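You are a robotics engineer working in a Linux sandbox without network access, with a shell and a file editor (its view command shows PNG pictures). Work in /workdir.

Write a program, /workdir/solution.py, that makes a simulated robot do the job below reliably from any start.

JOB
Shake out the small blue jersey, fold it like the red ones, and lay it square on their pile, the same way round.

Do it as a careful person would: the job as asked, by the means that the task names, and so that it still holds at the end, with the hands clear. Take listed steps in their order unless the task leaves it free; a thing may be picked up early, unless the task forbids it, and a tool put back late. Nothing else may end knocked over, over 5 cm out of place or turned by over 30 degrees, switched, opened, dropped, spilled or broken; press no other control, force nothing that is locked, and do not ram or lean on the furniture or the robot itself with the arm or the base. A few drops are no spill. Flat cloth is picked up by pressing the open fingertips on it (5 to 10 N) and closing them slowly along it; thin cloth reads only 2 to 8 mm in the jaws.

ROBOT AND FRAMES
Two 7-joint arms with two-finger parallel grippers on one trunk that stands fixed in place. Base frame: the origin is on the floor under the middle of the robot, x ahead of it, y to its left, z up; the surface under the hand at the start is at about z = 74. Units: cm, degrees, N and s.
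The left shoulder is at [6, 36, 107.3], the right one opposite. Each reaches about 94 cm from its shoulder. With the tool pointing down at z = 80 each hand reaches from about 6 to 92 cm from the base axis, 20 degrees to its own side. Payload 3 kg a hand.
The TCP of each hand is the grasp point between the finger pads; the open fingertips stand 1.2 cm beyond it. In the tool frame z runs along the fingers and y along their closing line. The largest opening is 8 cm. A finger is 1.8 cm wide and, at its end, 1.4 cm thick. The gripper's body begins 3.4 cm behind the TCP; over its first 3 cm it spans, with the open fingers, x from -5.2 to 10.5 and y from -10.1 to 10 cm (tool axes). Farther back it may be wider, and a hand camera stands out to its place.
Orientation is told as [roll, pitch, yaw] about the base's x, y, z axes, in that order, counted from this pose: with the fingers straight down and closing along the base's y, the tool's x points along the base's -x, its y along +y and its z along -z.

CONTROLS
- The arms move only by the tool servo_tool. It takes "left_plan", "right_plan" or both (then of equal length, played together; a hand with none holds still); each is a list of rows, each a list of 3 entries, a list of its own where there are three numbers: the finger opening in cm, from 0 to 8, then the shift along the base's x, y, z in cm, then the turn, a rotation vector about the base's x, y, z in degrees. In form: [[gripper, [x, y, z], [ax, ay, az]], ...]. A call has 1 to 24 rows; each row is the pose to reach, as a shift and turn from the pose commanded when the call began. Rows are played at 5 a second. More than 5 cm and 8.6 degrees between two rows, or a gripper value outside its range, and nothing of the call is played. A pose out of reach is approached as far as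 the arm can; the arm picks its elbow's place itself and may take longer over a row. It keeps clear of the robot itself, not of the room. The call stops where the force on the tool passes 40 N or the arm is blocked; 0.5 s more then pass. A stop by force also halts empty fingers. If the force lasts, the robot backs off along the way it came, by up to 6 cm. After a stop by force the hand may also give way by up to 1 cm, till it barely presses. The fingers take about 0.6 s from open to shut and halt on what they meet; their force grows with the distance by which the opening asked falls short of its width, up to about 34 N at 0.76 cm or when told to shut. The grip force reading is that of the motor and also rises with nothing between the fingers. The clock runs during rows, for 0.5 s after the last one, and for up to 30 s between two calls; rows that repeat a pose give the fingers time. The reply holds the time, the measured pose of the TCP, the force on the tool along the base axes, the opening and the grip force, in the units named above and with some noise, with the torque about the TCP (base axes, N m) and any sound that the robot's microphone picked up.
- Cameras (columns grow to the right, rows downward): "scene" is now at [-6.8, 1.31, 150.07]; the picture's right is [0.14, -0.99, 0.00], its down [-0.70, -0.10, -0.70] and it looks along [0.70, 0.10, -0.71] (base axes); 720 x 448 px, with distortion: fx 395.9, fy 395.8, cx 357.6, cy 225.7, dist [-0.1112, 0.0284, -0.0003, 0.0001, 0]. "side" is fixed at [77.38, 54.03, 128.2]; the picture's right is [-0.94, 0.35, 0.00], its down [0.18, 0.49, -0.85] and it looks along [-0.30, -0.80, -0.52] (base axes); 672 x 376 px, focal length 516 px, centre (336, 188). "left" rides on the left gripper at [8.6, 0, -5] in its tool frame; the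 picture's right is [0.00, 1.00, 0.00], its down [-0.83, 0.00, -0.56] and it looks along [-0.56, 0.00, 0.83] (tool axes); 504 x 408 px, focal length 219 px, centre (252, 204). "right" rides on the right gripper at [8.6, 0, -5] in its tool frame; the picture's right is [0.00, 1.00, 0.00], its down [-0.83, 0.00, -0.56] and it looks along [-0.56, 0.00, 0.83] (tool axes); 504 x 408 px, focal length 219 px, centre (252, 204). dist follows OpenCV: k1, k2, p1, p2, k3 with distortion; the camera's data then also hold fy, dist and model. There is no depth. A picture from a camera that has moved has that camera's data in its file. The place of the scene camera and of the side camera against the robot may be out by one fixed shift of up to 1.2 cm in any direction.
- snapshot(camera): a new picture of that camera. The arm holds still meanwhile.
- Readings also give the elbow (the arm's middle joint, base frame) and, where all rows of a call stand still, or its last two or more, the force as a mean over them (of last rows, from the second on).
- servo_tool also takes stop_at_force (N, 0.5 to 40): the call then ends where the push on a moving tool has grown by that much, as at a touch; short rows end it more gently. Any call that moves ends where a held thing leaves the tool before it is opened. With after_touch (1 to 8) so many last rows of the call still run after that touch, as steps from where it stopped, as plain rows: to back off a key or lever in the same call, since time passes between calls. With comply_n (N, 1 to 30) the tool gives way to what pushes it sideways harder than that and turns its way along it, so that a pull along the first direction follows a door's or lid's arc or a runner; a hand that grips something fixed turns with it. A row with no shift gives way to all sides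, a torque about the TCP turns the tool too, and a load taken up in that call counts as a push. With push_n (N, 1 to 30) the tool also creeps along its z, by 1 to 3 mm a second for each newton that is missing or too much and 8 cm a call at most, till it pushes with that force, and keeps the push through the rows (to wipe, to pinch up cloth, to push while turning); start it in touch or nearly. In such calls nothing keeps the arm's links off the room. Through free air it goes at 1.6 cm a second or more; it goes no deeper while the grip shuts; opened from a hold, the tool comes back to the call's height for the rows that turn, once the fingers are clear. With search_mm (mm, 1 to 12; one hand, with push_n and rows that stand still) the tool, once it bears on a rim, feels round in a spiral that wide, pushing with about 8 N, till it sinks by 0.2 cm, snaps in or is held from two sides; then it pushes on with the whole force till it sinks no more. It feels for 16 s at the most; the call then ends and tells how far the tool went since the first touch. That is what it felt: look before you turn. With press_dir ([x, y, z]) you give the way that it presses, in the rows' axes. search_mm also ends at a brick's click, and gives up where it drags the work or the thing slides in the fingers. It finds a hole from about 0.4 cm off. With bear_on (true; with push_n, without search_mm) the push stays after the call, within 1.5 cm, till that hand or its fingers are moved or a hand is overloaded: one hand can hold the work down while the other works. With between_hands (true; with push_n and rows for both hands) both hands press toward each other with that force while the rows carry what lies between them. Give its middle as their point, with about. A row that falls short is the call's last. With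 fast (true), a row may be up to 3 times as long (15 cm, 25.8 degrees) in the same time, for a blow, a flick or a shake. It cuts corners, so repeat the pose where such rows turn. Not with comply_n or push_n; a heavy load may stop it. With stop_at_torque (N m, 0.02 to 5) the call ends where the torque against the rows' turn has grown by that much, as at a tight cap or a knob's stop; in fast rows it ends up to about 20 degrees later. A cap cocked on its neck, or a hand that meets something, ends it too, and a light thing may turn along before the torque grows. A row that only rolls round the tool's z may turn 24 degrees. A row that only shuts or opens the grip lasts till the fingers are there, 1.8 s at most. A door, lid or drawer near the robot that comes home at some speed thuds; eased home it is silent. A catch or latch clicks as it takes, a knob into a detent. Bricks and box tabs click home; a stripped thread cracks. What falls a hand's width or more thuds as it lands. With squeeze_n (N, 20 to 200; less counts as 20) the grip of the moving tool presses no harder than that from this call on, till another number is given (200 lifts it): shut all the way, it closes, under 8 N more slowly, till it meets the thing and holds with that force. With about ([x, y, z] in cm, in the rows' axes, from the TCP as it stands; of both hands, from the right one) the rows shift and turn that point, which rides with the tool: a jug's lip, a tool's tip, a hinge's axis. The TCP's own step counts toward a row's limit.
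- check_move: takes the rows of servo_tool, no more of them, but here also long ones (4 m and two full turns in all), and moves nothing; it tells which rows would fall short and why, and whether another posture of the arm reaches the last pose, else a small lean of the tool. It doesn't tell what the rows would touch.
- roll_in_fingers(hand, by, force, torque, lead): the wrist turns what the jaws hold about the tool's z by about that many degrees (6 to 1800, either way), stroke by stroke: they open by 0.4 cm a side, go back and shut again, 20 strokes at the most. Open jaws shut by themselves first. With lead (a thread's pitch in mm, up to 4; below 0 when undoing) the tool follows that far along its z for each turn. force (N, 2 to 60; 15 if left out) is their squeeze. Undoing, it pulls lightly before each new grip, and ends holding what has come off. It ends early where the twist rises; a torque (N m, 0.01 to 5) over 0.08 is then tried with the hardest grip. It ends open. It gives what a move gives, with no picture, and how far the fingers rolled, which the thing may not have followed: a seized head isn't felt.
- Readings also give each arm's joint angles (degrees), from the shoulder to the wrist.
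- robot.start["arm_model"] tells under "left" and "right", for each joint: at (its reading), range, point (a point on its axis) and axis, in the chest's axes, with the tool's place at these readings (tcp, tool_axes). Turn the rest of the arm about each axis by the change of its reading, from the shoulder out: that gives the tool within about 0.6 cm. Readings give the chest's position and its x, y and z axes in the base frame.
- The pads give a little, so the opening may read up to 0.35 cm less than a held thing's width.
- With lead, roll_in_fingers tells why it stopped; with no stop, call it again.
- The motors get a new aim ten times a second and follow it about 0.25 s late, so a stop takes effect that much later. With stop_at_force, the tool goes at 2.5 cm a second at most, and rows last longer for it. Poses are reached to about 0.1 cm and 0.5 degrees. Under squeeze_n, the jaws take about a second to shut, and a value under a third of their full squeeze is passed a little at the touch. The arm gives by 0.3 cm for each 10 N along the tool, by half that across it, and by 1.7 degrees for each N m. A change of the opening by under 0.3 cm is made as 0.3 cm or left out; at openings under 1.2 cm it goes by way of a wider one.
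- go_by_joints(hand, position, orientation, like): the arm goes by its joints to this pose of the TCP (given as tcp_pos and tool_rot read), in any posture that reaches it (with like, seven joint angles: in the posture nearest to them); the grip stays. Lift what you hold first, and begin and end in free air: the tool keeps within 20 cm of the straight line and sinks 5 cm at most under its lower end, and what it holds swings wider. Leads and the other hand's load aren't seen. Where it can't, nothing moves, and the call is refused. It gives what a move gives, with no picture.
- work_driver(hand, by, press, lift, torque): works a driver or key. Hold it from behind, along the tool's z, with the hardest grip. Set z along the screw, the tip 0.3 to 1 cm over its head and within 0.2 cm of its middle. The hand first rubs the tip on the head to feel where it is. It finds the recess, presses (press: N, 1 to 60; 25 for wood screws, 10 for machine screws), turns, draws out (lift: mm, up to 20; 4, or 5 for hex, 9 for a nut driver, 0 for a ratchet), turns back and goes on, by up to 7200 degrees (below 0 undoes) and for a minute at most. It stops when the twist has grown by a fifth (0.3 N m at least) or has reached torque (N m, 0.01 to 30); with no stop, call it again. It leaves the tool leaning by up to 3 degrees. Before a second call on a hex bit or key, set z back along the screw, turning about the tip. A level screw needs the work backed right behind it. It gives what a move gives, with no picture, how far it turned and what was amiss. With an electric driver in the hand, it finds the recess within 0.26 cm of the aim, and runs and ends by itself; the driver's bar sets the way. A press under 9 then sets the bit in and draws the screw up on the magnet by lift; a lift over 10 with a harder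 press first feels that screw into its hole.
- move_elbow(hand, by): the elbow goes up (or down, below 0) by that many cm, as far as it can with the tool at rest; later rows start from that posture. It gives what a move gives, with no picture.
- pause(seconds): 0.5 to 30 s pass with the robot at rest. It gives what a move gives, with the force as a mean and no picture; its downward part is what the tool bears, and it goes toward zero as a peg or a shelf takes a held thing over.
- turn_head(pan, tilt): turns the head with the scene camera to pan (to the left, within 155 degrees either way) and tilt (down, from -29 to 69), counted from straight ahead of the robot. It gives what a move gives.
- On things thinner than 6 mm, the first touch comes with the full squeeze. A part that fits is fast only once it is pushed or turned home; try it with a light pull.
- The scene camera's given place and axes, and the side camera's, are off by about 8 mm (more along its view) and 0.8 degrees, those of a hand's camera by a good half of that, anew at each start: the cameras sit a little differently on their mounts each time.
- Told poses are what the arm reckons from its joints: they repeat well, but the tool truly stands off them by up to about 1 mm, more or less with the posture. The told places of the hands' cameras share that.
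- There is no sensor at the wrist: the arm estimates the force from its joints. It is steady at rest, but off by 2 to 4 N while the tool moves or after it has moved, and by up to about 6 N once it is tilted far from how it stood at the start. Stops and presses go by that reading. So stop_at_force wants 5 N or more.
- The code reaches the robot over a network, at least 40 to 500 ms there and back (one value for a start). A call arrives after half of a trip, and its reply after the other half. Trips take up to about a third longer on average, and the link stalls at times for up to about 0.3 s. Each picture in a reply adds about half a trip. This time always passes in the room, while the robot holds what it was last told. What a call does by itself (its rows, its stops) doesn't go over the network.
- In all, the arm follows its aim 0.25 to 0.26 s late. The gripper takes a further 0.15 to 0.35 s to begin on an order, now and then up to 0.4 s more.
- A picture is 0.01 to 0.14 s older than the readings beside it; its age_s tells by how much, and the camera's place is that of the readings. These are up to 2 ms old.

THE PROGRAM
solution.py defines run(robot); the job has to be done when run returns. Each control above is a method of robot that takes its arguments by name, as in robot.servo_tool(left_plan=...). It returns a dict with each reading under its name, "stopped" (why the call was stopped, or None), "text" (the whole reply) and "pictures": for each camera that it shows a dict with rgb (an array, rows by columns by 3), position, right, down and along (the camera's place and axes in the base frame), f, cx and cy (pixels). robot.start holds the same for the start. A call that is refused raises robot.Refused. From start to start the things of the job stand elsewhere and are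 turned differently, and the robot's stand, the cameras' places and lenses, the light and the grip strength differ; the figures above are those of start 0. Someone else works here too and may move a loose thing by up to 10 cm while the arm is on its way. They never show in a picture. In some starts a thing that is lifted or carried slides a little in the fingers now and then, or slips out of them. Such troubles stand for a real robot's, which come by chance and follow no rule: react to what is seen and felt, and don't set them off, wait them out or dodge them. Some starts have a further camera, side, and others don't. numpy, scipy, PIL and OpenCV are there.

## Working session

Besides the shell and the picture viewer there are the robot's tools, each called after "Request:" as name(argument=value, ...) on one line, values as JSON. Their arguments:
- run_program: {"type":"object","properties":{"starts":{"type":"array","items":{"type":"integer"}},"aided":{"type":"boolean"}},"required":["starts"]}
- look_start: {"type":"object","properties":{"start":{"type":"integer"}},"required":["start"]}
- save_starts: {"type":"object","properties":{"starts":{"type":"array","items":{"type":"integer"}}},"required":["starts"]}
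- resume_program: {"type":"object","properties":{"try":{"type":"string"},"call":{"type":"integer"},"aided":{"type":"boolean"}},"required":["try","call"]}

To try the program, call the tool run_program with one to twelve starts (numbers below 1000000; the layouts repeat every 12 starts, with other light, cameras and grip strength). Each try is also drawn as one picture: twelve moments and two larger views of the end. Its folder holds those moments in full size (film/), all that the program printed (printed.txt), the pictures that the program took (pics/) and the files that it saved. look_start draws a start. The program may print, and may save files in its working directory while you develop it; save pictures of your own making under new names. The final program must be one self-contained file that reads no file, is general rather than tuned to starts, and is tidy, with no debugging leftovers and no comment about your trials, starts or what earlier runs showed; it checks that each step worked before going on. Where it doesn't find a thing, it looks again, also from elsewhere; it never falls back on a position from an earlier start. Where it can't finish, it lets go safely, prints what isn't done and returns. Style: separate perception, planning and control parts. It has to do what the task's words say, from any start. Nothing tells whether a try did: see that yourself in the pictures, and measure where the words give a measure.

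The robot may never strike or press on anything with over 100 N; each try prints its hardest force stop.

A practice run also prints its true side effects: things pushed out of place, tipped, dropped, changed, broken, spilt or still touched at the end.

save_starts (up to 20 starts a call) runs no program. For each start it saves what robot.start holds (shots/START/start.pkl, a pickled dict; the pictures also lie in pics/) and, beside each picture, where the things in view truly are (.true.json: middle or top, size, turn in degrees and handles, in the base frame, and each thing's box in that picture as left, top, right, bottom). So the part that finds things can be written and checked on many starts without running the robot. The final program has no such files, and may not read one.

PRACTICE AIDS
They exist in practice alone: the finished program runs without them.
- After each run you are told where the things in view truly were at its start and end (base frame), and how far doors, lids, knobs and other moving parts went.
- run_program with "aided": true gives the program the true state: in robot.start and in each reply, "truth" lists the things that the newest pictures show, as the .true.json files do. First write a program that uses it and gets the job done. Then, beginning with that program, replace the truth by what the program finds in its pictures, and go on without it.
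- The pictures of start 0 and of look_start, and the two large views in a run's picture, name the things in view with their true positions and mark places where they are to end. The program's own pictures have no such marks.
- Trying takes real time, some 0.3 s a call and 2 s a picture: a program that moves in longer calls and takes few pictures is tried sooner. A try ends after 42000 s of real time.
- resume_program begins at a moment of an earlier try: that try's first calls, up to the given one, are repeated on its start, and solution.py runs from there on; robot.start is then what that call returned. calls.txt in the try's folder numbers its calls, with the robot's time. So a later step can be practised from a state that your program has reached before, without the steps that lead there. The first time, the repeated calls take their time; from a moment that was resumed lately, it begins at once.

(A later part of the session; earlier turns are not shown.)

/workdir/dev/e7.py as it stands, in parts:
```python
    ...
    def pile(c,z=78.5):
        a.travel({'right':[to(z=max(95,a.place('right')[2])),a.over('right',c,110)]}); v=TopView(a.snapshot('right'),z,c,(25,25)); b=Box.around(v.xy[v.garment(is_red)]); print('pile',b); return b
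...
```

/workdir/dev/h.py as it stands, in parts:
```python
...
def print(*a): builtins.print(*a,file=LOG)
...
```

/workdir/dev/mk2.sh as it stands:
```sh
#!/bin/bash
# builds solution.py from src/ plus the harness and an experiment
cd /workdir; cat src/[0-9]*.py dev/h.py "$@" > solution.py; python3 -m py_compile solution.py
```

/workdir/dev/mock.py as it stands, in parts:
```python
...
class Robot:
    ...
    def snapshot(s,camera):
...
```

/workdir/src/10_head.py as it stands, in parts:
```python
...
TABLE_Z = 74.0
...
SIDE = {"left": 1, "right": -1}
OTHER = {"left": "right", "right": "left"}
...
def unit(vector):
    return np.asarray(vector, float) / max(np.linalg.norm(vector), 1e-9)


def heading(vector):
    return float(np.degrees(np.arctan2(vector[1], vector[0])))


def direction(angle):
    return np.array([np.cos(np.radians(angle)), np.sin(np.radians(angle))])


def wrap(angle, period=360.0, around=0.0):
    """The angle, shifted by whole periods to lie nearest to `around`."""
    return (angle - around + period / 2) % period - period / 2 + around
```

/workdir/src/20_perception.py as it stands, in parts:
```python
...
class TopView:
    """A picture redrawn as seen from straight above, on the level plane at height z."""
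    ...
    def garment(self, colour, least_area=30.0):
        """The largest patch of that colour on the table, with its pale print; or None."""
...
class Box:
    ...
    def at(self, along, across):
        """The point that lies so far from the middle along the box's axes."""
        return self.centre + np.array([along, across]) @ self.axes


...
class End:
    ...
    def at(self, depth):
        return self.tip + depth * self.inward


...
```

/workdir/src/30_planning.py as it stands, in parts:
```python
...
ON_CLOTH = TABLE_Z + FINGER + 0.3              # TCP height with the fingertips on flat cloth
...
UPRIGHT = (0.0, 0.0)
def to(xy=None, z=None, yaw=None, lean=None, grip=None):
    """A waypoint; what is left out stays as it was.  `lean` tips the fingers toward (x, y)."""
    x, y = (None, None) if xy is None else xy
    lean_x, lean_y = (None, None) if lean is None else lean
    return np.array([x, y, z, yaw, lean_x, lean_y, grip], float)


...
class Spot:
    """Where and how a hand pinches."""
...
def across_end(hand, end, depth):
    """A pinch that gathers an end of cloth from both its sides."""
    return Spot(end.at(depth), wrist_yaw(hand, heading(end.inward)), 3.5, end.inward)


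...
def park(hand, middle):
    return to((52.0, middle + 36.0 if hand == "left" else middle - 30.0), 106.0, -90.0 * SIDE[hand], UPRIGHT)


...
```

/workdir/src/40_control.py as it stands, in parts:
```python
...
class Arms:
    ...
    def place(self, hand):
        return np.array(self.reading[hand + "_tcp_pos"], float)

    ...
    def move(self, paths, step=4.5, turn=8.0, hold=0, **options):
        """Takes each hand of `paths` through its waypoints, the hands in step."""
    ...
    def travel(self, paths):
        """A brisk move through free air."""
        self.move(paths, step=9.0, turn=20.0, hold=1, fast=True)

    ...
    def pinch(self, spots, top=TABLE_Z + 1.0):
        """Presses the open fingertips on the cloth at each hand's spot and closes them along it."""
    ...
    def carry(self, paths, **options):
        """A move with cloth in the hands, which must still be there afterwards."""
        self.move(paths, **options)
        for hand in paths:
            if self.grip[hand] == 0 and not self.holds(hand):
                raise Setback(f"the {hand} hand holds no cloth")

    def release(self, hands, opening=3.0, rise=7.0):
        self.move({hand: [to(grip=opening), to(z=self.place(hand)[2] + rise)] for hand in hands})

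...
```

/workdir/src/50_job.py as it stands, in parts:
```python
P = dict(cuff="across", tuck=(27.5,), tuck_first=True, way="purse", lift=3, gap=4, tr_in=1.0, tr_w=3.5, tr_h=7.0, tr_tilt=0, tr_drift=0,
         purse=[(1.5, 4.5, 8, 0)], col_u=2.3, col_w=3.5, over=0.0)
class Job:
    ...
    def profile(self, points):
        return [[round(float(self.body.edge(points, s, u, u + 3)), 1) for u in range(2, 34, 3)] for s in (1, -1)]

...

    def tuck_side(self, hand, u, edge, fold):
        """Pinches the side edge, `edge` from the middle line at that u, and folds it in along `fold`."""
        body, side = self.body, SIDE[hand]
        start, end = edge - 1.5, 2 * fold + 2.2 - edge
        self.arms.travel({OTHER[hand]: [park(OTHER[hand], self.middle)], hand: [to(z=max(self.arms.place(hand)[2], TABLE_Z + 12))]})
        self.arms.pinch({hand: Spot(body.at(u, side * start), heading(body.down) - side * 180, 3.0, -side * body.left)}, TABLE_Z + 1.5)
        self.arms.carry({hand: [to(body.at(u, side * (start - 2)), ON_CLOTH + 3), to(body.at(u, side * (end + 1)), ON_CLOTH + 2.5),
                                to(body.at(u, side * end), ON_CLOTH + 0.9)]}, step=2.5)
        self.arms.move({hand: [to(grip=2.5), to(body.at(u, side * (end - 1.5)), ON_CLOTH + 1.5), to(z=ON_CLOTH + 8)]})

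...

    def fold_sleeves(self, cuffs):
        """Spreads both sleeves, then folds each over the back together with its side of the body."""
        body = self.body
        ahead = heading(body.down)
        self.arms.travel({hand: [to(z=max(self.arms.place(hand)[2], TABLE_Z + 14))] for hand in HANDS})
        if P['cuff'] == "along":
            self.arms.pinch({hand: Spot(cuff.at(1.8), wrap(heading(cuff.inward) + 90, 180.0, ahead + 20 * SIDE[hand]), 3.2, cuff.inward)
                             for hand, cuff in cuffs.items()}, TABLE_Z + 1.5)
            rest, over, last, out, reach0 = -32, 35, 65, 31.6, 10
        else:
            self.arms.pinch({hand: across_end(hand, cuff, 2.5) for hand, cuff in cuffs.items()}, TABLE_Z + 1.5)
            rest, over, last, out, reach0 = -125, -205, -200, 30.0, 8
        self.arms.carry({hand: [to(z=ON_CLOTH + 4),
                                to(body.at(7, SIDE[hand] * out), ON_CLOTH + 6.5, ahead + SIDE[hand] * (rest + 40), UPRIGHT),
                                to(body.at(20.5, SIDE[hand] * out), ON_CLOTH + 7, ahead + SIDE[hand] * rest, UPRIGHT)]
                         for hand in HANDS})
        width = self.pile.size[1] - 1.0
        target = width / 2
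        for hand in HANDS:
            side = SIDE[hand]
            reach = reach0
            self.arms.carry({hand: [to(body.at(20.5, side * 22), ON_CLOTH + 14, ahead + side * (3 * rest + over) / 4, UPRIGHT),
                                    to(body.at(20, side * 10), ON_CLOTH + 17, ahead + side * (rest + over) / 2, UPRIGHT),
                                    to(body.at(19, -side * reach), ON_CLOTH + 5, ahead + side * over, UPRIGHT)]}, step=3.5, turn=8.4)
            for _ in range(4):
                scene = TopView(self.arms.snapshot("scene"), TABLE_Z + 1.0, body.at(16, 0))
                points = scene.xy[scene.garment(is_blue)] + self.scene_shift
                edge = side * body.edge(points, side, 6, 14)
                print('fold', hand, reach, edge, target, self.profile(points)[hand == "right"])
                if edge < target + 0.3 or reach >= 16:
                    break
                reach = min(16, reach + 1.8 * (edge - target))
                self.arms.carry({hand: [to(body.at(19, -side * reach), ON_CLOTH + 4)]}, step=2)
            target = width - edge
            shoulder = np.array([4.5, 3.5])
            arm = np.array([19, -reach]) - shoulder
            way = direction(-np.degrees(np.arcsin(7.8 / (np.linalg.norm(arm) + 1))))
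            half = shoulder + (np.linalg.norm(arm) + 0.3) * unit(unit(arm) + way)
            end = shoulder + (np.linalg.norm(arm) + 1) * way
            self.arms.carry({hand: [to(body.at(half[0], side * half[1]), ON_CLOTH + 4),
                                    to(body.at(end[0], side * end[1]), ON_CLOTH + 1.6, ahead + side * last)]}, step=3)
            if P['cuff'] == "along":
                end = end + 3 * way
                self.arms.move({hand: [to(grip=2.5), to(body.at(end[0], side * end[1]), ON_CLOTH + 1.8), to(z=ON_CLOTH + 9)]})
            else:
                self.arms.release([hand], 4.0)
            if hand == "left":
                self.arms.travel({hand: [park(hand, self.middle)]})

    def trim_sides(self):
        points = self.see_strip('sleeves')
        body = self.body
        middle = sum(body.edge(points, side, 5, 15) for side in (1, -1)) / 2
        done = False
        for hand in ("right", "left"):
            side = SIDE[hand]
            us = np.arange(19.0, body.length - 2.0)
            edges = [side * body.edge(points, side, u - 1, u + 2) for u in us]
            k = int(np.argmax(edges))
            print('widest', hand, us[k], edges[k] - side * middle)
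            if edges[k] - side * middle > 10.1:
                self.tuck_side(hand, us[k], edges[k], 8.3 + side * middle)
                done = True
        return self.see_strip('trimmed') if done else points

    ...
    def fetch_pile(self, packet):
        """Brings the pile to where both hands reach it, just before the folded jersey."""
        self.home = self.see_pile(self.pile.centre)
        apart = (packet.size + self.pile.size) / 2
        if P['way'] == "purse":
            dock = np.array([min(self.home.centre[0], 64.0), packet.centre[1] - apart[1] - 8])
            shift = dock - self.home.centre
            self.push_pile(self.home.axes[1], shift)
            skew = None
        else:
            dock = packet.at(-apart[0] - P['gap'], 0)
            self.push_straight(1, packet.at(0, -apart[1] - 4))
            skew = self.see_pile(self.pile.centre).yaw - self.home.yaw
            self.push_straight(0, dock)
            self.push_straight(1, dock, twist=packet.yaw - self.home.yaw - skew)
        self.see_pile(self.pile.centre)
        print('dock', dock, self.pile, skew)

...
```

```bash
cd /workdir; python3 - <<'E'
s=open('src/50_job.py').read()
a=s.index('    def fold_sleeves('); b=s.index('    def trim_sides(')
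s=s[:a]+'''    def fold_sleeves(self, cuffs):
        width = self.pile.size[1] - 1.0
        edge = self.fold_sleeve("left", cuffs["left"], width / 2)
        self.fold_sleeve("right", cuffs["right"], width - edge)

    def fold_sleeve(self, hand, cuff, target):
        """Spreads a sleeve and folds it over the back, till the body's edge is `target` from the middle line."""
        body, side = self.body, SIDE[hand]
        ahead = heading(body.down)
        self.clear_way(hand)
        if P['cuff'] == "along":
            self.arms.pinch({hand: Spot(cuff.at(1.8), wrap(heading(cuff.inward) + 90, 180.0, ahead + 20 * side), 3.2, cuff.inward)}, TABLE_Z + 1.5)
            rest, over, last, out, reach = -32, 35, 65, 31.0, 10
        else:
            self.arms.pinch({hand: across_end(hand, cuff, 2.5)}, TABLE_Z + 1.5)
            rest, over, last, out, reach = -125, -205, -200, 29.5, 8
        self.arms.carry({hand: [to(z=ON_CLOTH + 4),
                                to(body.at(7, side * out), ON_CLOTH + 6.5, ahead + side * (rest + 40), UPRIGHT),
                                to(body.at(20.5, side * out), ON_CLOTH + 7, ahead + side * rest, UPRIGHT)]})
        self.arms.carry({hand: [to(body.at(20.5, side * 22), ON_CLOTH + 14, ahead + side * (3 * rest + over) / 4, UPRIGHT),
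                                to(body.at(20, side * 10), ON_CLOTH + 17, ahead + side * (rest + over) / 2, UPRIGHT),
                                to(body.at(19, -side * reach), ON_CLOTH + 5, ahead + side * over, UPRIGHT)]}, step=3.5, turn=8.4)
        for _ in range(4):
            scene = TopView(self.arms.snapshot("scene"), TABLE_Z + 1.0, body.at(16, 0))
            points = scene.xy[scene.garment(is_blue)] + self.scene_shift
            edge = side * body.edge(points, side, 6, 14)
            print('fold', hand, reach, edge, target, self.profile(points)[hand == "right"])
            if edge < target + 0.3 or reach >= 16:
                break
            reach = min(16, reach + 1.8 * (edge - target))
            self.arms.carry({hand: [to(body.at(19, -side * reach), ON_CLOTH + 4, lean=UPRIGHT)]}, step=2)
        shoulder = np.array([4.5, 3.5])
        arm = np.array([19, -reach]) - shoulder
        way = direction(-np.degrees(np.arcsin(7.8 / (np.linalg.norm(arm) + 1))))
        half = shoulder + (np.linalg.norm(arm) + 0.3) * unit(unit(arm) + way)
        end = shoulder + (np.linalg.norm(arm) + 1) * way
        self.arms.carry({hand: [to(body.at(half[0], side * half[1]), ON_CLOTH + 4, lean=UPRIGHT),
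                                to(body.at(end[0], side * end[1]), ON_CLOTH + 1.6, ahead + side * last, UPRIGHT)]}, step=3)
        if P['cuff'] == "along":
            end = end + 3 * way
            self.arms.move({hand: [to(grip=2.5), to(body.at(end[0], side * end[1]), ON_CLOTH + 1.8), to(z=ON_CLOTH + 9)]})
        else:
            self.arms.release([hand], 4.0)
        return edge

'''+s[b:]
s=s.replace('''        self.arms.travel({OTHER[hand]: [park(OTHER[hand], self.middle)], hand: [to(z=max(self.arms.place(hand)[2], TABLE_Z + 12))]})
''','''        self.clear_way(hand)
''')
s=s.replace('''    def tuck_side(self''','''    def clear_way(self, hand):
        """Parks the other hand."""
        self.arms.travel({OTHER[hand]: [park(OTHER[hand], self.middle)]})

    def tuck_side(self''')
s=s.replace("min(self.home.centre[0], 64.0)","min(self.home.centre[0], 62.5)")
open('src/50_job.py','w').write(s)
E
dev/mk2.sh dev/e11.py && time python3 dev/mock.py 13 14 17 20 22; grep -A12 "Traceback" /tmp/mock/log.txt | tail -40; grep "SETBACK\|^back\|^dock" /tmp/mock/log.txt; awk '/STAGE fold_sleeves/{n++} n==1' /tmp/mock/log.txt | head -150 | sed -E 's/J\[[^]]*\] E\[[^]]*\]//g; s/F\[[^]]*\]//g' | cut -c1-150 | grep -v "snap side"
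```

```text
13 t 251
14 t 258
17 t 280
20 t 274
22 t 303
back 8.0
dock [ 62.5 -17.6] Box(centre=array([ 62.5, -17.6]), size=array([18.8, 18.8]), yaw=0.0) None
back 4.5
dock [ 62.5 -26.4] Box(centre=array([ 62.5, -26.4]), size=array([18.8, 18.8]), yaw=0.0) None
back 9.0
dock [ 62.5 -26.4] Box(centre=array([ 62.5, -26.4]), size=array([18.8, 18.8]), yaw=0.0) None
back 0.0
dock [43.  0.] Box(centre=array([43.,  0.]), size=array([18.8, 18.8]), yaw=0.0) 0.0
back 0.0
dock [50.   3.9] Box(centre=array([50. ,  3.9]), size=array([18.8, 18.8]), yaw=0.0) 0.0
STAGE fold_sleeves
  #62 t=101.8 r=3 n=6 R [ 52.  -21.1 106. ] [ 0.  0. 90.]  w8.0 g0.1  
  #63 t=103.6 r=3 n=5 L [38.9 30.  84.5] [  0.   0. -25.]  w3.5 g0.1  
  #64 t=104.9 r=3 n=2 L [38.9 30.  77.2] [  0.   0. -25.]  w3.5 g0.1  
  #65 t=106.5 r=3 n=6 L [38.9 30.  75.3] [  0.   0. -25.]  w3.5 g0.1  touch
  #66 t=107.8 r=3 n=2 L [38.9 30.  75.1] [  0.   0. -25.]  w0.5 g0.1  
  #67 t=111.4 r=3 n=14 L [64.3 38.4 82.5] [   0.    0. -125.]  w0.5 g0.1  
  #69 t=115.6 r=3 n=14 L [62.8  0.9 80.5] [  0.   0. 155.]  w0.5 g0.1  
  #71 snap scene
fold left 8 8.775246451561648 8.993000000000132 [8.8, 8.8, 8.8, 8.8, 8.8, 8.8, 8.8, 8.8, 9.0, 9.8, 10.4]
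  #72 t=118.0 r=3 n=3 L [66.2  4.6 77.1] [  0.   0. 160.]  w0.5 g0.1  
  #74 t=120.0 r=3 n=3 L [66.2  4.6 84.1] [  0.   0. 160.]  w4.0 g0.1  
  #75 t=122.2 r=3 n=7 L [ 52.   44.9 106. ] [  0.   0. -90.]  w4.0 g0.1  
  #76 t=124.1 r=3 n=5 R [ 38.9 -12.3  84.5] [ 0.  0. 24.]  w3.5 g0.1  
  #77 t=125.3 r=3 n=2 R [ 38.9 -12.3  77.2] [ 0.  0. 24.]  w3.5 g0.1  
  #78 t=127.0 r=3 n=6 R [ 38.9 -12.3  75.3] [ 0.  0. 24.]  w3.5 g0.1  touch
  #79 t=128.2 r=3 n=2 R [ 38.9 -12.3  75.1] [ 0.  0. 24.]  w0.5 g0.1  
  #80 t=131.9 r=3 n=14 R [ 64.3 -20.6  82.5] [  0.   0. 125.]  w0.5 g0.1  
  #82 t=136.0 r=3 n=14 R [62.8 16.9 80.5] [   0.    0. -155.]  w0.5 g0.1  
  #84 snap scene
fold right 8 9.024753548438607 9.210753548438616 [-9.0, -9.0, -9.0, -9.0, -9.0, -9.0, -9.0, -9.0, -9.0, -9.8, -10.6]
  #85 t=138.5 r=3 n=3 R [66.2 13.2 77.1] [   0.    0. -160.]  w0.5 g0.1  
  #87 t=140.4 r=3 n=3 R [66.2 13.2 84.1] [   0.    0. -160.]  w4.0 g0.1  
STAGE trim_sides
  #88 t=142.1 r=3 n=4 L [ 52.   44.9 106. ] [  0.   0. -90.]  w4.0 g0.1  R [ 57.4   8.9 102.4] [  0.  20. 180.]  w8.0 g0.1  
  #89 snap right
strip sleeves Body(collar=array([44. ,  8.9]), down=array([ 1., -0.]), length=np.float64(35.2000000000005)) [[8.8, 8.8, 8.8, 8.8, 8.8, 8.8, 8.8, 8.8, 
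widest right 33.0 10.400000000000144
  #90 t=143.8 r=3 n=2 L [ 52.   44.9 106. ] [  0.   0. -90.]  w4.0 g0.1  
  #91 t=145.7 r=3 n=5 R [77.  -0.  84.5] [  0.   4. 180.]  w3.0 g0.1  
  #92 t=146.9 r=3 n=2 R [77.  -0.  77.2] [  0.   4. 180.]  w3.0 g0.1  
  #93 t=148.6 r=3 n=6 R [77.  -0.  75.3] [ -0.   5. 180.]  w3.0 g0.1  touch
  #94 t=149.8 r=3 n=2 R [77.  -0.  75.1] [ -0.   5. 180.]  w0.5 g0.1  
  #95 t=151.7 r=3 n=5 R [77.   0.5 76.4] [ -1.   5. 180.]  w0.5 g0.1  
  #97 t=153.8 r=3 n=4 R [77.   2.  83.5] [ -1.   6. 180.]  w2.5 g0.1  
widest left 33.0 10.400000000000151
  #98 t=155.9 r=3 n=6 R [ 52.  -21.1 106. ] [ 0.  0. 90.]  w2.5 g0.1  
  #99 t=157.9 r=3 n=6 L [77.  17.8 84.5] [   0.    0. -180.]  w3.0 g0.1  
  #100 t=159.2 r=3 n=2 L [77.  17.8 77.2] [   0.    0. -180.]  w3.0 g0.1  
  #101 t=160.8 r=3 n=6 L [77.  17.8 75.3] [   0.    0. -180.]  w3.0 g0.1  touch
  #102 t=162.1 r=3 n=2 L [77.  17.8 75.1] [   0.    0. -180.]  w0.5 g0.1  
  #103 t=163.9 r=3 n=5 L [77.  17.3 76.4] [   0.    0. -180.]  w0.5 g0.1  
  #105 t=166.1 r=3 n=4 L [77.  15.8 83.5] [   0.    0. -180.]  w2.5 g0.1  
  #106 t=168.1 r=3 n=6 L [ 52.   44.9 106. ] [  0.   0. -90.]  w2.5 g0.1  R [ 57.6   8.9 102.4] [   0.   20. -180.]  w8.0 g0.1  
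  #107 snap right
strip trimmed Body(collar=array([44. ,  8.9]), down=array([ 1., -0.]), length=np.float64(35.2000000000005)) [[8.8, 8.8, 8.8, 8.8, 8.8, 8.8, 8.8, 8.8, 
STAGE fold_in_half
back 8.0
  #108 t=170.7 r=4 n=6 L [46.3 15.2 85. ] [  0. -10. -90.]  w3.5 g0.1  R [46.3  2.6 85. ] [  0. -10.  90.]  w3.5 g0.1  
  #109 t=171.9 r=4 n=2 L [46.3 15.2 77.7] [ -0. -10. -90.]  w3.5 g0.1  R [46.3  2.6 77.7] [  0. -10.  90.]  w3.5 g0.1  
  #110 t=173.8 r=4 n=7 L [46.3 15.2 75.3] [ -0. -10. -90.]  w3.5 g0.1  touch
  #111 t=175.6 r=4 n=7 R [46.3  2.6 75.3] [  0. -10.  90.]  w3.5 g0.1  touch
  #112 t=176.9 r=4 n=2 L [46.3 15.2 75.1] [ -0. -10. -90.]  w0.5 g0.1  R [46.3  2.6 75.1] [  0. -10.  90.]  w0.5 g0.1  
  #113 t=181.9 r=4 n=21 L [68.2 15.2 77.3] [ -0. -10. -90.]  w0.5 g0.1  R [68.2  2.6 77.3] [  0. -10.  90.]  w0.5 g0.1  
  #115 t=184.5 r=4 n=6 L [72.2 15.2 84.5] [ -0. -10. -90.]  w2.5 g0.1  R [72.2  2.6 84.5] [  0. -10.  90.]  w2.5 g0.1  
  #116 t=186.5 r=4 n=6 L [ 52.   44.9 106. ] [  0.   0. -90.]  w2.5 g0.1  R [56.   8.9 98.4] [   0.   20. -180.]  w8.0 g0.1  
  #117 snap right
packet Box(centre=array([62.5,  8.9]), size=array([18.2, 18. ]), yaw=0.0) fill 0.9795336949553082 print 24.640000000000004
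STAGE fetch_pile
  #119 t=189.6 r=4 n=6 L [ 52.   44.9 106. ] [  0.   0. -90.]  w2.5 g0.1  R [ 56.1 -35.6 100.4] [  -0.   20. -180.]  w8.0 g0.1  
  #120 snap right
  #121 t=194.3 r=4 n=17 L [ 52.   52.9 106. ] [  0.   0. -90.]  w2.5 g0.1  R [ 62.5 -47.7  85.8] [  0.   0. -90.]  w8.0 g0.1  
  #122 t=198.4 r=4 n=16 R [ 62.5 -27.8  76.8] [  0.   0. -90.]  w8.0 g0.1  
  #123 t=200.0 r=4 n=4 R [ 62.5 -30.3  89.8] [  0.   0. -90.]  w8.0 g0.1  
  #124 t=203.9 r=4 n=15 L [ 52.   44.9 106. ] [  0.   0. -90.]  w2.5 g0.1  R [ 56.1 -17.6 100.4] [  0.  20. 180.]  w8.0 g0.1  
  #125 snap right
dock [ 62.5 -17.6] Box(centre=array([ 62.5, -17.6]), size=array([18.8, 18.8]), yaw=0.0) None
  #126 t=206.0 r=4 n=4 L [ 52.   44.9 106. ] [  0.   0. -90.]  w2.5 g0.1  R [56.1  8.9 98.4] [  0.  20. 180.]  w8.0 g0.1  
  #127 snap right
packet Box(centre=array([62.5,  8.9]), size=array([18., 18.]), yaw=0.0) fill 0.9795239026113568 print 25.880000000000006
STAGE lift_onto_pile
  #128 t=208.6 r=4 n=6 L [70.7 15.4 86. ] [-12. -10. -89.]  w5.5 g0.1  R [70.7  2.4 86. ] [ 12. -10.  89.]  w5.5 g0.1  
  #129 t=209.8 r=4 n=2 L [70.7 15.4 78.7] [-12. -10. -89.]  w5.5 g0.1  R [70.7  2.4 78.7] [ 12. -10.  89.]  w5.5 g0.1  
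  #130 t=212.1 r=4 n=9 L [70.7 15.4 75.4] [-12. -10. -89.]  w5.5 g0.1  touch
  #131 t=214.3 r=4 n=9 R [70.7  2.4 75.4] [ 12. -10.  89.]  w5.5 g0.1  touch
  #132 t=216.2 r=4 n=5 L [68.9 15.4 75.2] [-12. -10. -89.]  w0.5 g0.1  R [68.9  2.4 75.2] [ 12. -10.  89.]  w0.5 g0.1  
  #133 t=218.2 r=4 n=6 L [61.9 15.4 84.5] [ -0. -10. -90.]  w0.5 g0.1  R [61.9  2.4 84.5] [  0. -10.  90.]  w0.5 g0.1  
  #135 snap left
  #136 snap right
PURSE (0.8, 5.5, 12, 1.8) [np.float64(0.0), np.float64(0.0)]
  #137 t=222.0 r=4 n=7 L [ 56.5  15.4 100.2] [ -0. -10. -90.]  w0.5 g0.1  R [ 56.5   2.4 100.2] [  0. -10.  90.]  w0.5 g0.1  
  #139 t=226.1 r=4 n=14 L [ 55.  -11.1 100.2] [ -0. -10. -90.]  w0.5 g0.1  R [ 55.  -24.1 100.2] [  0. -10.  90.]  w0.5 g0.1  
  #141 t=229.9 r=5 n=12 L [ 68.9 -11.1  82.4] [ -0. -10. -90.]  w0.5 g0.1  R [ 68.9 -24.1  82.4] [  0. -10.  90.]  w0.5 g0.1  
  #143 t=232.8 r=5 n=8 L [ 68.9 -11.1  79.8] [ -0. -10. -90.]  w0.5 g0.1  R [ 68.9 -24.1  79.8] [  0. -10.  90.]  w0.5 g0.1  
  #144 t=235.1 r=5 n=7 L [ 72.4 -11.1  87.8] [  1. -11. -90.]  w2.5 g0.1  R [ 72.4 -24.1  87.8] [  0. -10.  90.]  w2.5 g0.1  
STAGE result
  #145 t=237.5 r=5 n=8 L [ 52.   44.9 106. ] [  0.   0. -90.]  w2.5 g0.1  R [ 56.1 -17.6  98.4] [   0.   20. -180.]  w8.0 g0.1  
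  #146 snap right
packet Box(centre=array([ 62.5, -17.6]), size=array([18.8, 18.8]), yaw=0.0) fill 0.9795978817014607 print 25.880000000000006
STAGE return_pile
  #148 t=241.0 r=5 n=8 L [ 52.   52.9 106. ] [  0.   0. -90.]  w2.5 g0.1  R [62.5 -5.1 84.9] [ 0. 25. 90.]  w8.0 g0.1  
  #149 t=245.0 r=5 n=16 R [ 62.5 -25.1  75.9] [-0. 25. 90.]  w8.0 g0.1  
  #150 t=246.7 r=5 n=4 R [ 62.5 -22.6  88.9] [-0. 25. 90.]  w8.0 g0.1  
  #151 t=248.7 r=5 n=6 L [ 52.   44.9 106. ] [  0.   0. -90.]  w2.5 g0.1  R [ 56.1 -35.5  98.4] [  0.  20. 180.]  w8.0 g0.1  
  #152 snap right
packet Box(centre=array([ 62.5, -35.5]), size=array([18.8, 18.8]), yaw=0.0) fill 0.9795978817014609 print 25.880000000000006
home Box(centre=array([ 62.5, -35.5]), size=array([18.8, 19. ]), yaw=0.0)
  #153 t=251.3 r=5 n=6 L [ 52.  36. 106.] [  0.   0. -90.]  w2.5 g0.1  R [ 52. -30. 106.] [ 0.  0. 90.]  w8.0 g0.1  
14 {'cuff': 'along', 'tuck': (29,), 'tuck_first': False, 'way': 'purse', 'lift': 3, 'gap': 4, 'tr_in': 1.0, 'tr_w': 3.5, 'tr_h': 7.0, 'tr_tilt': 0, 't
STAGE survey
  #1 t=2.1 r=5 n=6 L [ 52.  38. 106.] [  0.   0. -90.]  w7.99 g0.0  R [ 52. -28. 106.] [ 0.  0. 90.]  w7.99 g0.0  
  #2 turn_head {'pan': 0, 'tilt': 45}
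  #3 snap scene
  #4 snap scene
  #5 t=7.0 r=5 n=6 L [ 52.  36. 106.] [  0.   0. -90.]  w7.99 g0.0  R [ 63.9 -52.5 100.4] [   0.   20. -180.]  w8.0 g0.0  
  #6 snap right
  #7 t=8.9 r=5 n=3 L [ 52.  36. 106.] [  0.   0. -90.]  w7.99 g0.0  R [ 69.1 -39.5 100.4] [  -0.   20. -180.]  w8.0 g0.0  
  #8 snap right
  #9 t=10.8 r=6 n=3 L [ 52.  36. 106.] [  0.   0. -90.]  w7.99 g0.0  R [ 61.1 -50.5 100.4] [  -0.   20. -180.]  w8.0 g0.0  
  #10 snap right
  #11 t=13.8 r=6 n=8 L [ 52.  36. 106.] [  0.   0. -90.]  w7.99 g0.0  R [ 45.6   0.9 111.4] [  -0.   20. -180.]  w8.0 g0.0  
  #12 snap right
survey Box(centre=array([ 67.5, -50.6]), size=array([19., 19.]), yaw=0.0) 78.60000000000007 30.40000000000026 0.0 38.0
STAGE take_cuffs
  #13 t=15.9 r=6 n=4 L [ 52.  36. 106.] [  0.   0. -90.]  w7.99 g0.0  R [60.5  0.9 92.4] [  -0.   20. -180.]  w8.0 g0.0  
  #14 snap right
first right End(tip=array([60.4, -0.1]), inward=array([1. , 0.1])) 1.3
  #15 t=19.3 r=6 n=10 R [61.7  0.1 85.5] [0. 0. 7.]  w3.5 g0.0  
  #16 t=20.6 r=6 n=2 R [61.7  0.1 78.2] [0. 0. 7.]  w3.5 g0.0  
  #17 t=22.6 r=6 n=8 R [61.7  0.1 75.4] [0. 0. 7.]  w3.5 g0.0  touch
  #18 t=23.9 r=6 n=2 R [61.7  0.1 75.2] [0. 0. 7.]  w0.5 g0.0  
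  #19 t=29.5 r=6 n=24 R [ 52. -20. 130.] [-2. -3. 90.]  w0.5 g0.0  
  #20 t=30.8 r=6 n=2 R [ 52. -28. 128.] [ 0.  0. 90.]  w0.5 g0.0  
  #21 t=32.8 r=6 n=6 L [ 47.6   0.  100.4] [  0.  20. 180.]  w8.0 g0.0  
  #22 snap left
trail 54 22.000000000000476 End(tip=array([51.9, -6. ]), inward=array([-0., -1.]))
  #23 t=35.4 r=6 n=6 L [51.9 -8.5 84. ] [  0.   0. -90.]  w3.5 g0.0  
  #24 t=36.6 r=6 n=2 L [51.9 -8.5 76.7] [  0.   0. -90.]  w3.5 g0.0  
  #25 t=38.1 r=6 n=5 L [51.9 -8.5 75.3] [  0.   0. -90.]  w3.5 g0.0  touch
  #26 t=39.3 r=6 n=2 L [51.9 -8.5 75.1] [  0.   0. -90.]  w0.5 g0.0  
STAGE shake_out
  #27 t=43.0 r=6 n=14 L [ 58.  33. 120.] [  0.   0. -90.]  w0.5 g0.0  R [ 58. -33. 120.] [ 0.  0. 90.]  w0.5 g0.0  
  #28 t=46.2 r=6 n=12 L [ 58.  33. 120.] [  0.   0. -90.]  w0.5 g0.0  R [ 58. -33. 120.] [ 0.  0. 90.]  w0.5 g0.0  
  #29 t=50.3 r=6 n=16 L [38.  33.  77.5] [  0.   0. -90.]  w0.5 g0.0  R [ 38.  -33.   77.5] [ 0.  0. 90.]  w0.5 g0.0  
  #30 t=51.7 r=6 n=3 L [38.  33.  84.5] [  0.   0. -90.]  w4.0 g0.0  R [ 38.  -33.   84.5] [ 0.  0. 90.]  w4.0 g0.0  
real	0m26.468s
user	0m24.216s
sys	0m2.876s
```

```bash
cd /workdir; sed -i 's/min(self.home.centre\[0\], 62.5), packet.centre\[1\] - apart\[1\] - 8\]/min(self.home.centre[0], 60.5), packet.centre[1] - apart[1] - 9.5]/' src/50_job.py; dev/mk2.sh dev/e11.py && python3 dev/mock.py 14 17 21; grep -A12 "Traceback" /tmp/mock/log.txt | tail -40; grep "SETBACK\|^back\|^dock" /tmp/mock/log.txt
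```

```text
14 t 226
17 t 248
21 t 227
  File "solution.py", line 1001, in run
    try: stage(j.lift_onto_pile if P['way']=='purse' else j.draw_onto_pile,j.see_packet(packet.centre))
         ~~~~~^^^^^^^^^^^^^^^^^^^^^^^^^^^^^^^^^^^^^^^^^^^^^^^^^^^^^^^^^^^^^^^^^^^^^^^^^^^^^^^^^^^^^^^^^
  File "solution.py", line 976, in stage
    print('STAGE',f.__name__); return f(*x)
                                      ~^^^^
  File "solution.py", line 900, in lift_onto_pile
    view = TopView(self.arms.snapshot(hand), TABLE_Z + 0.4, packet.at(half - 2.5, SIDE[hand] * 5), (1.0, 2.5))
                   ~~~~~~~~~~~~~~~~~~^^^^^^
  File "solution.py", line 541, in snapshot
    return self.robot.snapshot(camera=camera)["pictures"][camera]
           ~~~~~~~~~~~~~~~~~~~^^^^^^^^^^^^^^^
--
Traceback (most recent call last):
  File "solution.py", line 1001, in run
    try: stage(j.lift_onto_pile if P['way']=='purse' else j.draw_onto_pile,j.see_packet(packet.centre))
         ~~~~~^^^^^^^^^^^^^^^^^^^^^^^^^^^^^^^^^^^^^^^^^^^^^^^^^^^^^^^^^^^^^^^^^^^^^^^^^^^^^^^^^^^^^^^^^
  File "solution.py", line 976, in stage
    print('STAGE',f.__name__); return f(*x)
                                      ~^^^^
  File "solution.py", line 900, in lift_onto_pile
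    view = TopView(self.arms.snapshot(hand), TABLE_Z + 0.4, packet.at(half - 2.5, SIDE[hand] * 5), (1.0, 2.5))
                   ~~~~~~~~~~~~~~~~~~^^^^^^
  File "solution.py", line 541, in snapshot
    return self.robot.snapshot(camera=camera)["pictures"][camera]
           ~~~~~~~~~~~~~~~~~~~^^^^^^^^^^^^^^^
--
Traceback (most recent call last):
  File "solution.py", line 1001, in run
    try: stage(j.lift_onto_pile if P['way']=='purse' else j.draw_onto_pile,j.see_packet(packet.centre))
         ~~~~~^^^^^^^^^^^^^^^^^^^^^^^^^^^^^^^^^^^^^^^^^^^^^^^^^^^^^^^^^^^^^^^^^^^^^^^^^^^^^^^^^^^^^^^^^
  File "solution.py", line 976, in stage
    print('STAGE',f.__name__); return f(*x)
                                      ~^^^^
  File "solution.py", line 900, in lift_onto_pile
    view = TopView(self.arms.snapshot(hand), TABLE_Z + 0.4, packet.at(half - 2.5, SIDE[hand] * 5), (1.0, 2.5))
                   ~~~~~~~~~~~~~~~~~~^^^^^^
  File "solution.py", line 541, in snapshot
    return self.robot.snapshot(camera=camera)["pictures"][camera]
           ~~~~~~~~~~~~~~~~~~~^^^^^^^^^^^^^^^
back 4.5
dock [ 60.5 -27.9] Box(centre=array([ 60.5, -27.9]), size=array([18.8, 18.8]), yaw=0.0) None
back 9.0
dock [ 60.5 -27.9] Box(centre=array([ 60.5, -27.9]), size=array([18.8, 18.8]), yaw=0.0) None
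back 8.0
dock [ 60.5 -19.1] Box(centre=array([ 60.5, -19.1]), size=array([18.8, 18.8]), yaw=0.0) None
```

```bash
cd /workdir; grep -A24 "Traceback" /tmp/mock/log.txt | tail -12
```

```text
  File "solution.py", line 934, in call
    s.n+=1; l=f(**k)
              ~^^^^^
  File "/workdir/dev/mock.py", line 53, in snapshot
    poly(rect(pile,8.8,8.8),78.6,(150,40,35)); poly(rect(pile,2,3),78.6,(200,190,180))
                                               ~~~~^^^^^^^^^^^^^^^^^^^^^^^^^^^^^^^^^^^
  File "/workdir/dev/mock.py", line 50, in poly
    u,v,ok=M.project(pic,np.c_[p,np.full(len(p),z)]); cv2.fillPoly(im,[(np.c_[u,v][ok]*16).astype(np.int32)],c,cv2.LINE_AA,4)
                                                      ~~~~~~~~~~~~^^^^^^^^^^^^^^^^^^^^^^^^^^^^^^^^^^^^^^^^^^^^^^^^^^^^^^^^^^^
cv2.error: OpenCV(4.12.0) /io/opencv/modules/imgproc/src/drawing.cpp:2426: error: (-215:Assertion failed) p.checkVector(2, CV_32S) > 0 in function 'fillPoly'
```

```bash
cd /workdir; sed -i 's/; cv2.fillPoly(im,\[(np.c_\[u,v\]\[ok\]\*16)/; ok.any() and cv2.fillPoly(im,[(np.c_[u,v][ok]*16)/' dev/mock.py; python3 dev/mock.py 14 17 21; grep -A24 "Traceback" /tmp/mock/log.txt | tail -10; grep "SETBACK\|^back\|^dock" /tmp/mock/log.txt
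```

```text
14 t 258
17 t 283
21 t 258
back 4.5
dock [ 60.5 -27.9] Box(centre=array([ 60.5, -27.9]), size=array([18.8, 18.8]), yaw=0.0) None
back 9.0
dock [ 60.5 -27.9] Box(centre=array([ 60.5, -27.9]), size=array([18.8, 18.8]), yaw=0.0) None
back 8.0
dock [ 60.5 -19.1] Box(centre=array([ 60.5, -19.1]), size=array([18.8, 18.8]), yaw=0.0) None
```

Request:
run_program(starts=[12,13,14,15,16,17,18,19,20,21,22,23], aided=true)

```text
start 12: the program ran to its end; ended at 289 s after 165 calls; force stops 0; side effects: none; picture: runs/014_start12/film.png
truly, at the start (base frame, cm): small blue jersey middle [69.5, 1.0, 76.2], its own corners (two of the hem, then the upper outer ends) [[63.6, -0.8, 74.2], [62.0, 4.6, 74.2], [71.2, 4.2, 75.4], [76.9, 1.1, 75.7]], the middle of its top edge [68.2, 13.1, 74.2], 20% lying open; hall light switch middle [55.0, -59.6, 110.9], turned to 50.0 degrees (shut 0.0, open 50.0); folded red jersey middle [67.5, -40.6, 77.8], turned -89.0 degrees; folded red jersey middle [67.0, -41.0, 75.3], turned -91.0 degrees
truly, at the end (base frame, cm): small blue jersey middle [62.3, 7.9, 75.8], its own corners (two of the hem, then the upper outer ends) [[62.8, 4.8, 76.4], [64.2, 11.0, 75.4], [69.3, -0.2, 75.4], [67.3, 16.0, 74.3]], the middle of its top edge [70.0, 14.9, 74.4], 23% lying open; hall light switch middle [55.0, -59.6, 110.9], turned to 50.0 degrees (shut 0.0, open 50.0); folded red jersey middle [68.3, -40.4, 77.8], turned -87.0 degrees; folded red jersey middle [67.8, -40.8, 75.3], turned -91.0 degrees
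truly, parts that move: hall light switch turns from 0 (shut) to 50 (open) degrees: 50 at the start, 50 to 50 on the way, 50 at the end

start 13: the program ran to its end; ended at 263 s after 135 calls; force stops 0; side effects: js jersey is still touched; picture: runs/014_start13/film.png
truly, at the start (base frame, cm): small blue jersey middle [63.2, 9.1, 76.2], its own corners (two of the hem, then the upper outer ends) [[57.1, 10.0, 74.2], [58.0, 15.6, 74.2], [66.1, 11.2, 75.4], [69.9, 5.9, 75.7]], the middle of its top edge [67.2, 20.6, 74.2], 20% lying open; folded red jersey middle [62.5, -35.6, 77.8], turned -89.0 degrees; folded red jersey middle [62.0, -36.0, 75.3], turned -91.0 degrees; hall light switch middle [50.0, -54.6, 110.9], turned to 50.0 degrees (shut 0.0, open 50.0)
truly, at the end (base frame, cm): small blue jersey middle [60.0, 9.0, 75.1], its own corners (two of the hem, then the upper outer ends) [[70.8, 4.0, 76.5], [72.0, 14.6, 76.2], [47.8, 4.6, 76.6], [49.3, 14.5, 75.3]], the middle of its top edge [43.3, 7.0, 74.4], 40% lying open; folded red jersey middle [62.5, -35.6, 77.8], turned -89.0 degrees; folded red jersey middle [62.0, -36.0, 75.3], turned -91.0 degrees
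truly, parts that move: hall light switch turns from 0 (shut) to 50 (open) degrees: 50 at the start, 50 to 50 on the way, 50 at the end

start 14: the program ran to its end; ended at 292 s after 154 calls; force stops 0; side effects: none; picture: runs/014_start14/film.png
truly, at the start (base frame, cm): small blue jersey middle [64.5, -6.6, 76.2], its own corners (two of the hem, then the upper outer ends) [[58.3, -6.2, 74.2], [58.6, -0.6, 74.2], [67.2, -4.1, 75.4], [71.5, -9.0, 75.7]], the middle of its top edge [67.4, 5.3, 74.2], 20% lying open
truly, at the end (base frame, cm): small blue jersey middle [65.3, -49.5, 80.5], its own corners (two of the hem, then the upper outer ends) [[64.5, -52.9, 80.4], [66.3, -48.8, 80.6], [70.9, -50.4, 79.7], [69.7, -43.8, 80.5]], the middle of its top edge [76.8, -48.3, 79.3], 26% lying open; folded red jersey middle [68.0, -49.8, 77.8], turned -86.0 degrees; folded red jersey middle [67.2, -50.1, 75.3], turned -90.0 degrees
truly, parts that move: hall light switch turns from 0 (shut) to 50 (open) degrees: 50 at the start, 50 to 50 on the way, 50 at the end

start 15: the program ran to its end; ended at 274 s after 152 calls; force stops 0; side effects: none; picture: runs/014_start15/film.png
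truly, at the start (base frame, cm): small blue jersey middle [68.1, -4.0, 76.2], its own corners (two of the hem, then the upper outer ends) [[62.0, -4.6, 74.2], [61.6, 1.0, 74.2], [70.5, -1.3, 75.4], [75.4, -5.5, 75.7]], the middle of its top edge [69.4, 8.1, 74.2], 20% lying open; folded red jersey middle [67.5, -40.6, 77.8], turned -89.0 degrees; folded red jersey middle [67.0, -41.0, 75.3], turned -91.0 degrees
truly, at the end (base frame, cm): small blue jersey middle [64.4, -40.4, 80.4], its own corners (two of the hem, then the upper outer ends) [[69.1, -43.2, 79.8], [66.3, -35.8, 81.2], [70.0, -44.6, 80.0], [69.5, -35.7, 80.5]], the middle of its top edge [73.4, -40.1, 78.0], 23% lying open; hall light switch middle [55.0, -59.6, 110.9], turned to 50.0 degrees (shut 0.0, open 50.0); folded red jersey middle [61.5, -41.2, 77.8], turned -84.0 degrees; folded red jersey middle [67.3, -40.9, 75.3], turned -90.0 degrees
truly, parts that move: hall light switch turns from 0 (shut) to 50 (open) degrees: 50 at the start, 50 to 50 on the way, 50 at the end

start 16: the program ran to its end; ended at 296 s after 165 calls; force stops 0; side effects: none; picture: runs/014_start16/film.png
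truly, at the start (base frame, cm): small blue jersey middle [72.6, -5.1, 76.2], its own corners (two of the hem, then the upper outer ends) [[66.5, -6.1, 74.2], [65.6, -0.6, 74.2], [74.7, -2.1, 75.4], [80.0, -5.9, 75.7]], the middle of its top edge [72.9, 7.1, 74.2], 20% lying open; hall light switch middle [60.0, -59.6, 110.9], turned to 50.0 degrees (shut 0.0, open 50.0); folded red jersey middle [72.5, -40.6, 77.8], turned -89.0 degrees; folded red jersey middle [72.0, -41.0, 75.3], turned -91.0 degrees
truly, at the end (base frame, cm): small blue jersey middle [71.4, -41.0, 80.5], its own corners (two of the hem, then the upper outer ends) [[74.2, -44.3, 80.6], [74.8, -36.5, 80.4], [72.9, -51.1, 80.0], [76.1, -34.1, 80.6]], the middle of its top edge [82.6, -40.6, 79.3], 25% lying open; hall light switch middle [60.0, -59.6, 110.9], turned to 50.0 degrees (shut 0.0, open 50.0); folded red jersey middle [74.1, -40.9, 77.8], turned -88.0 degrees; folded red jersey middle [74.0, -41.3, 75.3], turned -91.0 degrees
truly, parts that move: hall light switch turns from 0 (shut) to 50 (open) degrees: 50 at the start, 50 to 50 on the way, 50 at the end

start 17: the program ran to its end; ended at 352 s after 204 calls; force stops 0; side effects: none; picture: runs/014_start17/film.png
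truly, at the start (base frame, cm): small blue jersey middle [76.5, -13.6, 76.2], its own corners (two of the hem, then the upper outer ends) [[70.3, -13.0, 74.2], [70.9, -7.5, 74.2], [79.3, -11.4, 75.4], [83.3, -16.5, 75.7]], the middle of its top edge [79.9, -2.0, 74.2], 20% lying open; hall light switch middle [60.0, -69.6, 110.9], turned to 50.0 degrees (shut 0.0, open 50.0); folded red jersey middle [72.5, -50.6, 77.8], turned -89.0 degrees
truly, at the end (base frame, cm): small blue jersey middle [71.0, -50.1, 80.7], its own corners (two of the hem, then the upper outer ends) [[72.4, -56.5, 79.7], [71.9, -46.7, 79.7], [73.5, -52.5, 80.4], [78.3, -45.5, 79.7]], the middle of its top edge [80.6, -52.7, 79.6], 25% lying open; folded red jersey middle [72.9, -49.5, 77.8], turned -86.0 degrees; folded red jersey middle [72.2, -49.7, 75.3], turned -90.0 degrees
truly, parts that move: hall light switch turns from 0 (shut) to 50 (open) degrees: 50 at the start, 50 to 50 on the way, 50 at the end

start 18: the program ran to its end; ended at 394 s after 186 calls; force stops 0; side effects: none; picture: runs/014_start18/film.png
truly, at the start (base frame, cm): small blue jersey middle [71.1, 1.9, 76.2], its own corners (two of the hem, then the upper outer ends) [[65.3, 3.9, 74.2], [67.2, 9.2, 74.2], [74.4, 3.5, 75.4], [77.1, -2.5, 75.7]], the middle of its top edge [77.2, 12.4, 74.2], 20% lying open; folded red jersey middle [67.5, -35.6, 77.8], turned -89.0 degrees; folded red jersey middle [67.0, -36.0, 75.3], turned -91.0 degrees; hall light switch middle [55.0, -54.6, 110.9], turned to 50.0 degrees (shut 0.0, open 50.0)
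truly, at the end (base frame, cm): small blue jersey middle [66.4, -34.3, 80.9], its own corners (two of the hem, then the upper outer ends) [[69.0, -31.3, 80.5], [64.3, -37.2, 80.4], [69.1, -29.8, 81.9], [69.7, -41.3, 81.5]], the middle of its top edge [74.9, -32.8, 79.5], 21% lying open; hall light switch middle [55.0, -54.6, 110.9], turned to 50.0 degrees (shut 0.0, open 50.0); folded red jersey middle [67.6, -34.7, 77.8], turned -87.0 degrees; folded red jersey middle [66.9, -35.1, 75.3], turned -90.0 degrees
truly, parts that move: hall light switch turns from 0 (shut) to 50 (open) degrees: 50 at the start, 50 to 50 on the way, 50 at the end

start 19: the program ran to its end; ended at 262 s after 151 calls; force stops 0; side effects: none; picture: runs/014_start19/film.png
truly, at the start (base frame, cm): small blue jersey middle [69.5, 3.6, 76.2], its own corners (two of the hem, then the upper outer ends) [[63.7, 5.8, 74.2], [65.7, 11.0, 74.2], [72.8, 5.1, 75.4], [75.4, -0.9, 75.7]], the middle of its top edge [75.9, 14.0, 74.2], 20% lying open; folded red jersey middle [67.5, -40.6, 77.8], turned -89.0 degrees; folded red jersey middle [67.0, -41.0, 75.3], turned -91.0 degrees; hall light switch middle [55.0, -59.6, 110.9], turned to 50.0 degrees (shut 0.0, open 50.0)
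truly, at the end (base frame, cm): small blue jersey middle [66.8, -39.7, 80.6], its own corners (two of the hem, then the upper outer ends) [[70.4, -44.4, 80.9], [69.4, -34.1, 81.0], [69.2, -48.4, 79.3], [75.0, -32.9, 79.7]], the middle of its top edge [76.2, -40.6, 76.7], 23% lying open; hall light switch middle [55.0, -59.6, 110.9], turned to 50.0 degrees (shut 0.0, open 50.0); folded red jersey middle [65.3, -40.2, 77.8], turned -88.0 degrees; folded red jersey middle [67.8, -40.4, 75.3], turned -90.0 degrees
truly, parts that move: hall light switch turns from 0 (shut) to 50 (open) degrees: 50 at the start, 50 to 50 on the way, 50 at the end

start 20: the program ran to its end; ended at 280 s after 154 calls; force stops 0; side effects: none; picture: runs/014_start20/film.png
truly, at the start (base frame, cm): small blue jersey middle [70.9, -9.1, 76.2], its own corners (two of the hem, then the upper outer ends) [[64.7, -9.5, 74.2], [64.4, -3.9, 74.2], [73.3, -6.4, 75.4], [78.1, -10.8, 75.7]], the middle of its top edge [72.4, 3.0, 74.2], 20% lying open; hall light switch middle [55.0, -69.6, 110.9], turned to 50.0 degrees (shut 0.0, open 50.0); folded red jersey middle [67.5, -50.6, 77.8], turned -89.0 degrees; folded red jersey middle [67.0, -51.0, 75.3], turned -91.0 degrees
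truly, at the end (base frame, cm): small blue jersey middle [65.7, -50.3, 80.7], its own corners (two of the hem, then the upper outer ends) [[69.2, -54.1, 80.7], [68.5, -46.0, 80.5], [70.2, -55.7, 80.2], [72.7, -45.6, 80.1]], the middle of its top edge [76.9, -51.0, 79.3], 24% lying open; folded red jersey middle [68.6, -50.5, 77.8], turned -88.0 degrees; hall light switch middle [55.0, -69.6, 110.9], turned to 50.0 degrees (shut 0.0, open 50.0); folded red jersey middle [68.3, -50.7, 75.3], turned -91.0 degrees
truly, parts that move: hall light switch turns from 0 (shut) to 50 (open) degrees: 50 at the start, 50 to 50 on the way, 50 at the end

start 21: the program ran to its end; ended at 266 s after 142 calls; force stops 0; side effects: none; picture: runs/014_start21/film.png
truly, at the start (base frame, cm): small blue jersey middle [66.6, 2.5, 76.2], its own corners (two of the hem, then the upper outer ends) [[60.9, 4.8, 74.2], [63.0, 9.9, 74.2], [70.0, 3.9, 75.4], [72.5, -2.2, 75.7]], the middle of its top edge [73.2, 12.7, 74.2], 20% lying open; hall light switch middle [50.0, -54.6, 110.9], turned to 50.0 degrees (shut 0.0, open 50.0); folded red jersey middle [62.5, -35.6, 77.8], turned -89.0 degrees; folded red jersey middle [62.0, -36.0, 75.3], turned -91.0 degrees
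truly, at the end (base frame, cm): small blue jersey middle [61.6, -37.6, 81.0], its own corners (two of the hem, then the upper outer ends) [[65.5, -41.2, 81.8], [65.3, -27.1, 79.6], [66.5, -37.9, 80.1], [66.9, -31.1, 79.5]], the middle of its top edge [71.2, -35.6, 79.3], 22% lying open; hall light switch middle [50.0, -54.6, 110.9], turned to 50.0 degrees (shut 0.0, open 50.0); folded red jersey middle [62.7, -35.3, 77.8], turned -88.0 degrees; folded red jersey middle [62.0, -35.7, 75.3], turned -91.0 degrees
truly, parts that move: hall light switch turns from 0 (shut) to 50 (open) degrees: 50 at the start, 50 to 50 on the way, 50 at the end

start 22: the program ran to its end; ended at 452 s after 211 calls; force stops 0; side effects: none; picture: runs/014_start22/film.png
truly, at the start (base frame, cm): small blue jersey middle [65.7, 4.0, 76.2], its own corners (two of the hem, then the upper outer ends) [[59.7, 5.2, 74.2], [60.9, 10.7, 74.2], [68.8, 5.9, 75.4], [72.3, 0.4, 75.7]], the middle of its top edge [70.5, 15.2, 74.2], 19% lying open; hall light switch middle [55.0, -59.6, 110.9], turned to 50.0 degrees (shut 0.0, open 50.0); folded red jersey middle [67.5, -40.6, 77.8], turned -89.0 degrees; folded red jersey middle [67.0, -41.0, 75.3], turned -91.0 degrees
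truly, at the end (base frame, cm): small blue jersey middle [66.8, -38.6, 80.4], its own corners (two of the hem, then the upper outer ends) [[66.7, -32.1, 80.7], [71.8, -41.2, 79.9], [72.7, -33.5, 79.6], [73.0, -43.6, 80.5]], the middle of its top edge [75.9, -37.4, 79.8], 25% lying open; hall light switch middle [55.0, -59.6, 110.9], turned to 50.0 degrees (shut 0.0, open 50.0); folded red jersey middle [68.0, -39.5, 77.8], turned -91.0 degrees; folded red jersey middle [68.2, -39.4, 75.3], turned -91.0 degrees
truly, parts that move: hall light switch turns from 0 (shut) to 50 (open) degrees: 50 at the start, 50 to 50 on the way, 50 at the end

start 23: the program ran to its end; ended at 307 s after 150 calls; force stops 0; side effects: none; picture: runs/014_start23/film.png
truly, at the start (base frame, cm): small blue jersey middle [76.1, -5.9, 76.2], its own corners (two of the hem, then the upper outer ends) [[69.9, -5.4, 74.2], [70.5, 0.2, 74.2], [78.9, -3.6, 75.4], [83.0, -8.7, 75.7]], the middle of its top edge [79.5, 5.7, 74.2], 19% lying open; folded red jersey middle [72.5, -50.6, 77.8], turned -89.0 degrees; hall light switch middle [60.0, -69.6, 110.9], turned to 50.0 degrees (shut 0.0, open 50.0); folded red jersey middle [72.0, -51.0, 75.3], turned -91.0 degrees
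truly, at the end (base frame, cm): small blue jersey middle [71.6, -50.7, 80.6], its own corners (two of the hem, then the upper outer ends) [[73.6, -55.5, 80.2], [76.3, -46.8, 80.1], [73.4, -58.1, 80.4], [79.8, -45.3, 80.1]], the middle of its top edge [82.9, -52.0, 79.2], 25% lying open; hall light switch middle [60.0, -69.6, 110.9], turned to 50.0 degrees (shut 0.0, open 50.0); folded red jersey middle [73.6, -50.5, 77.8], turned -87.0 degrees; folded red jersey middle [73.5, -50.8, 75.3], turned -90.0 degrees
truly, parts that move: hall light switch turns from 0 (shut) to 50 (open) degrees: 50 at the start, 50 to 50 on the way, 50 at the end
```

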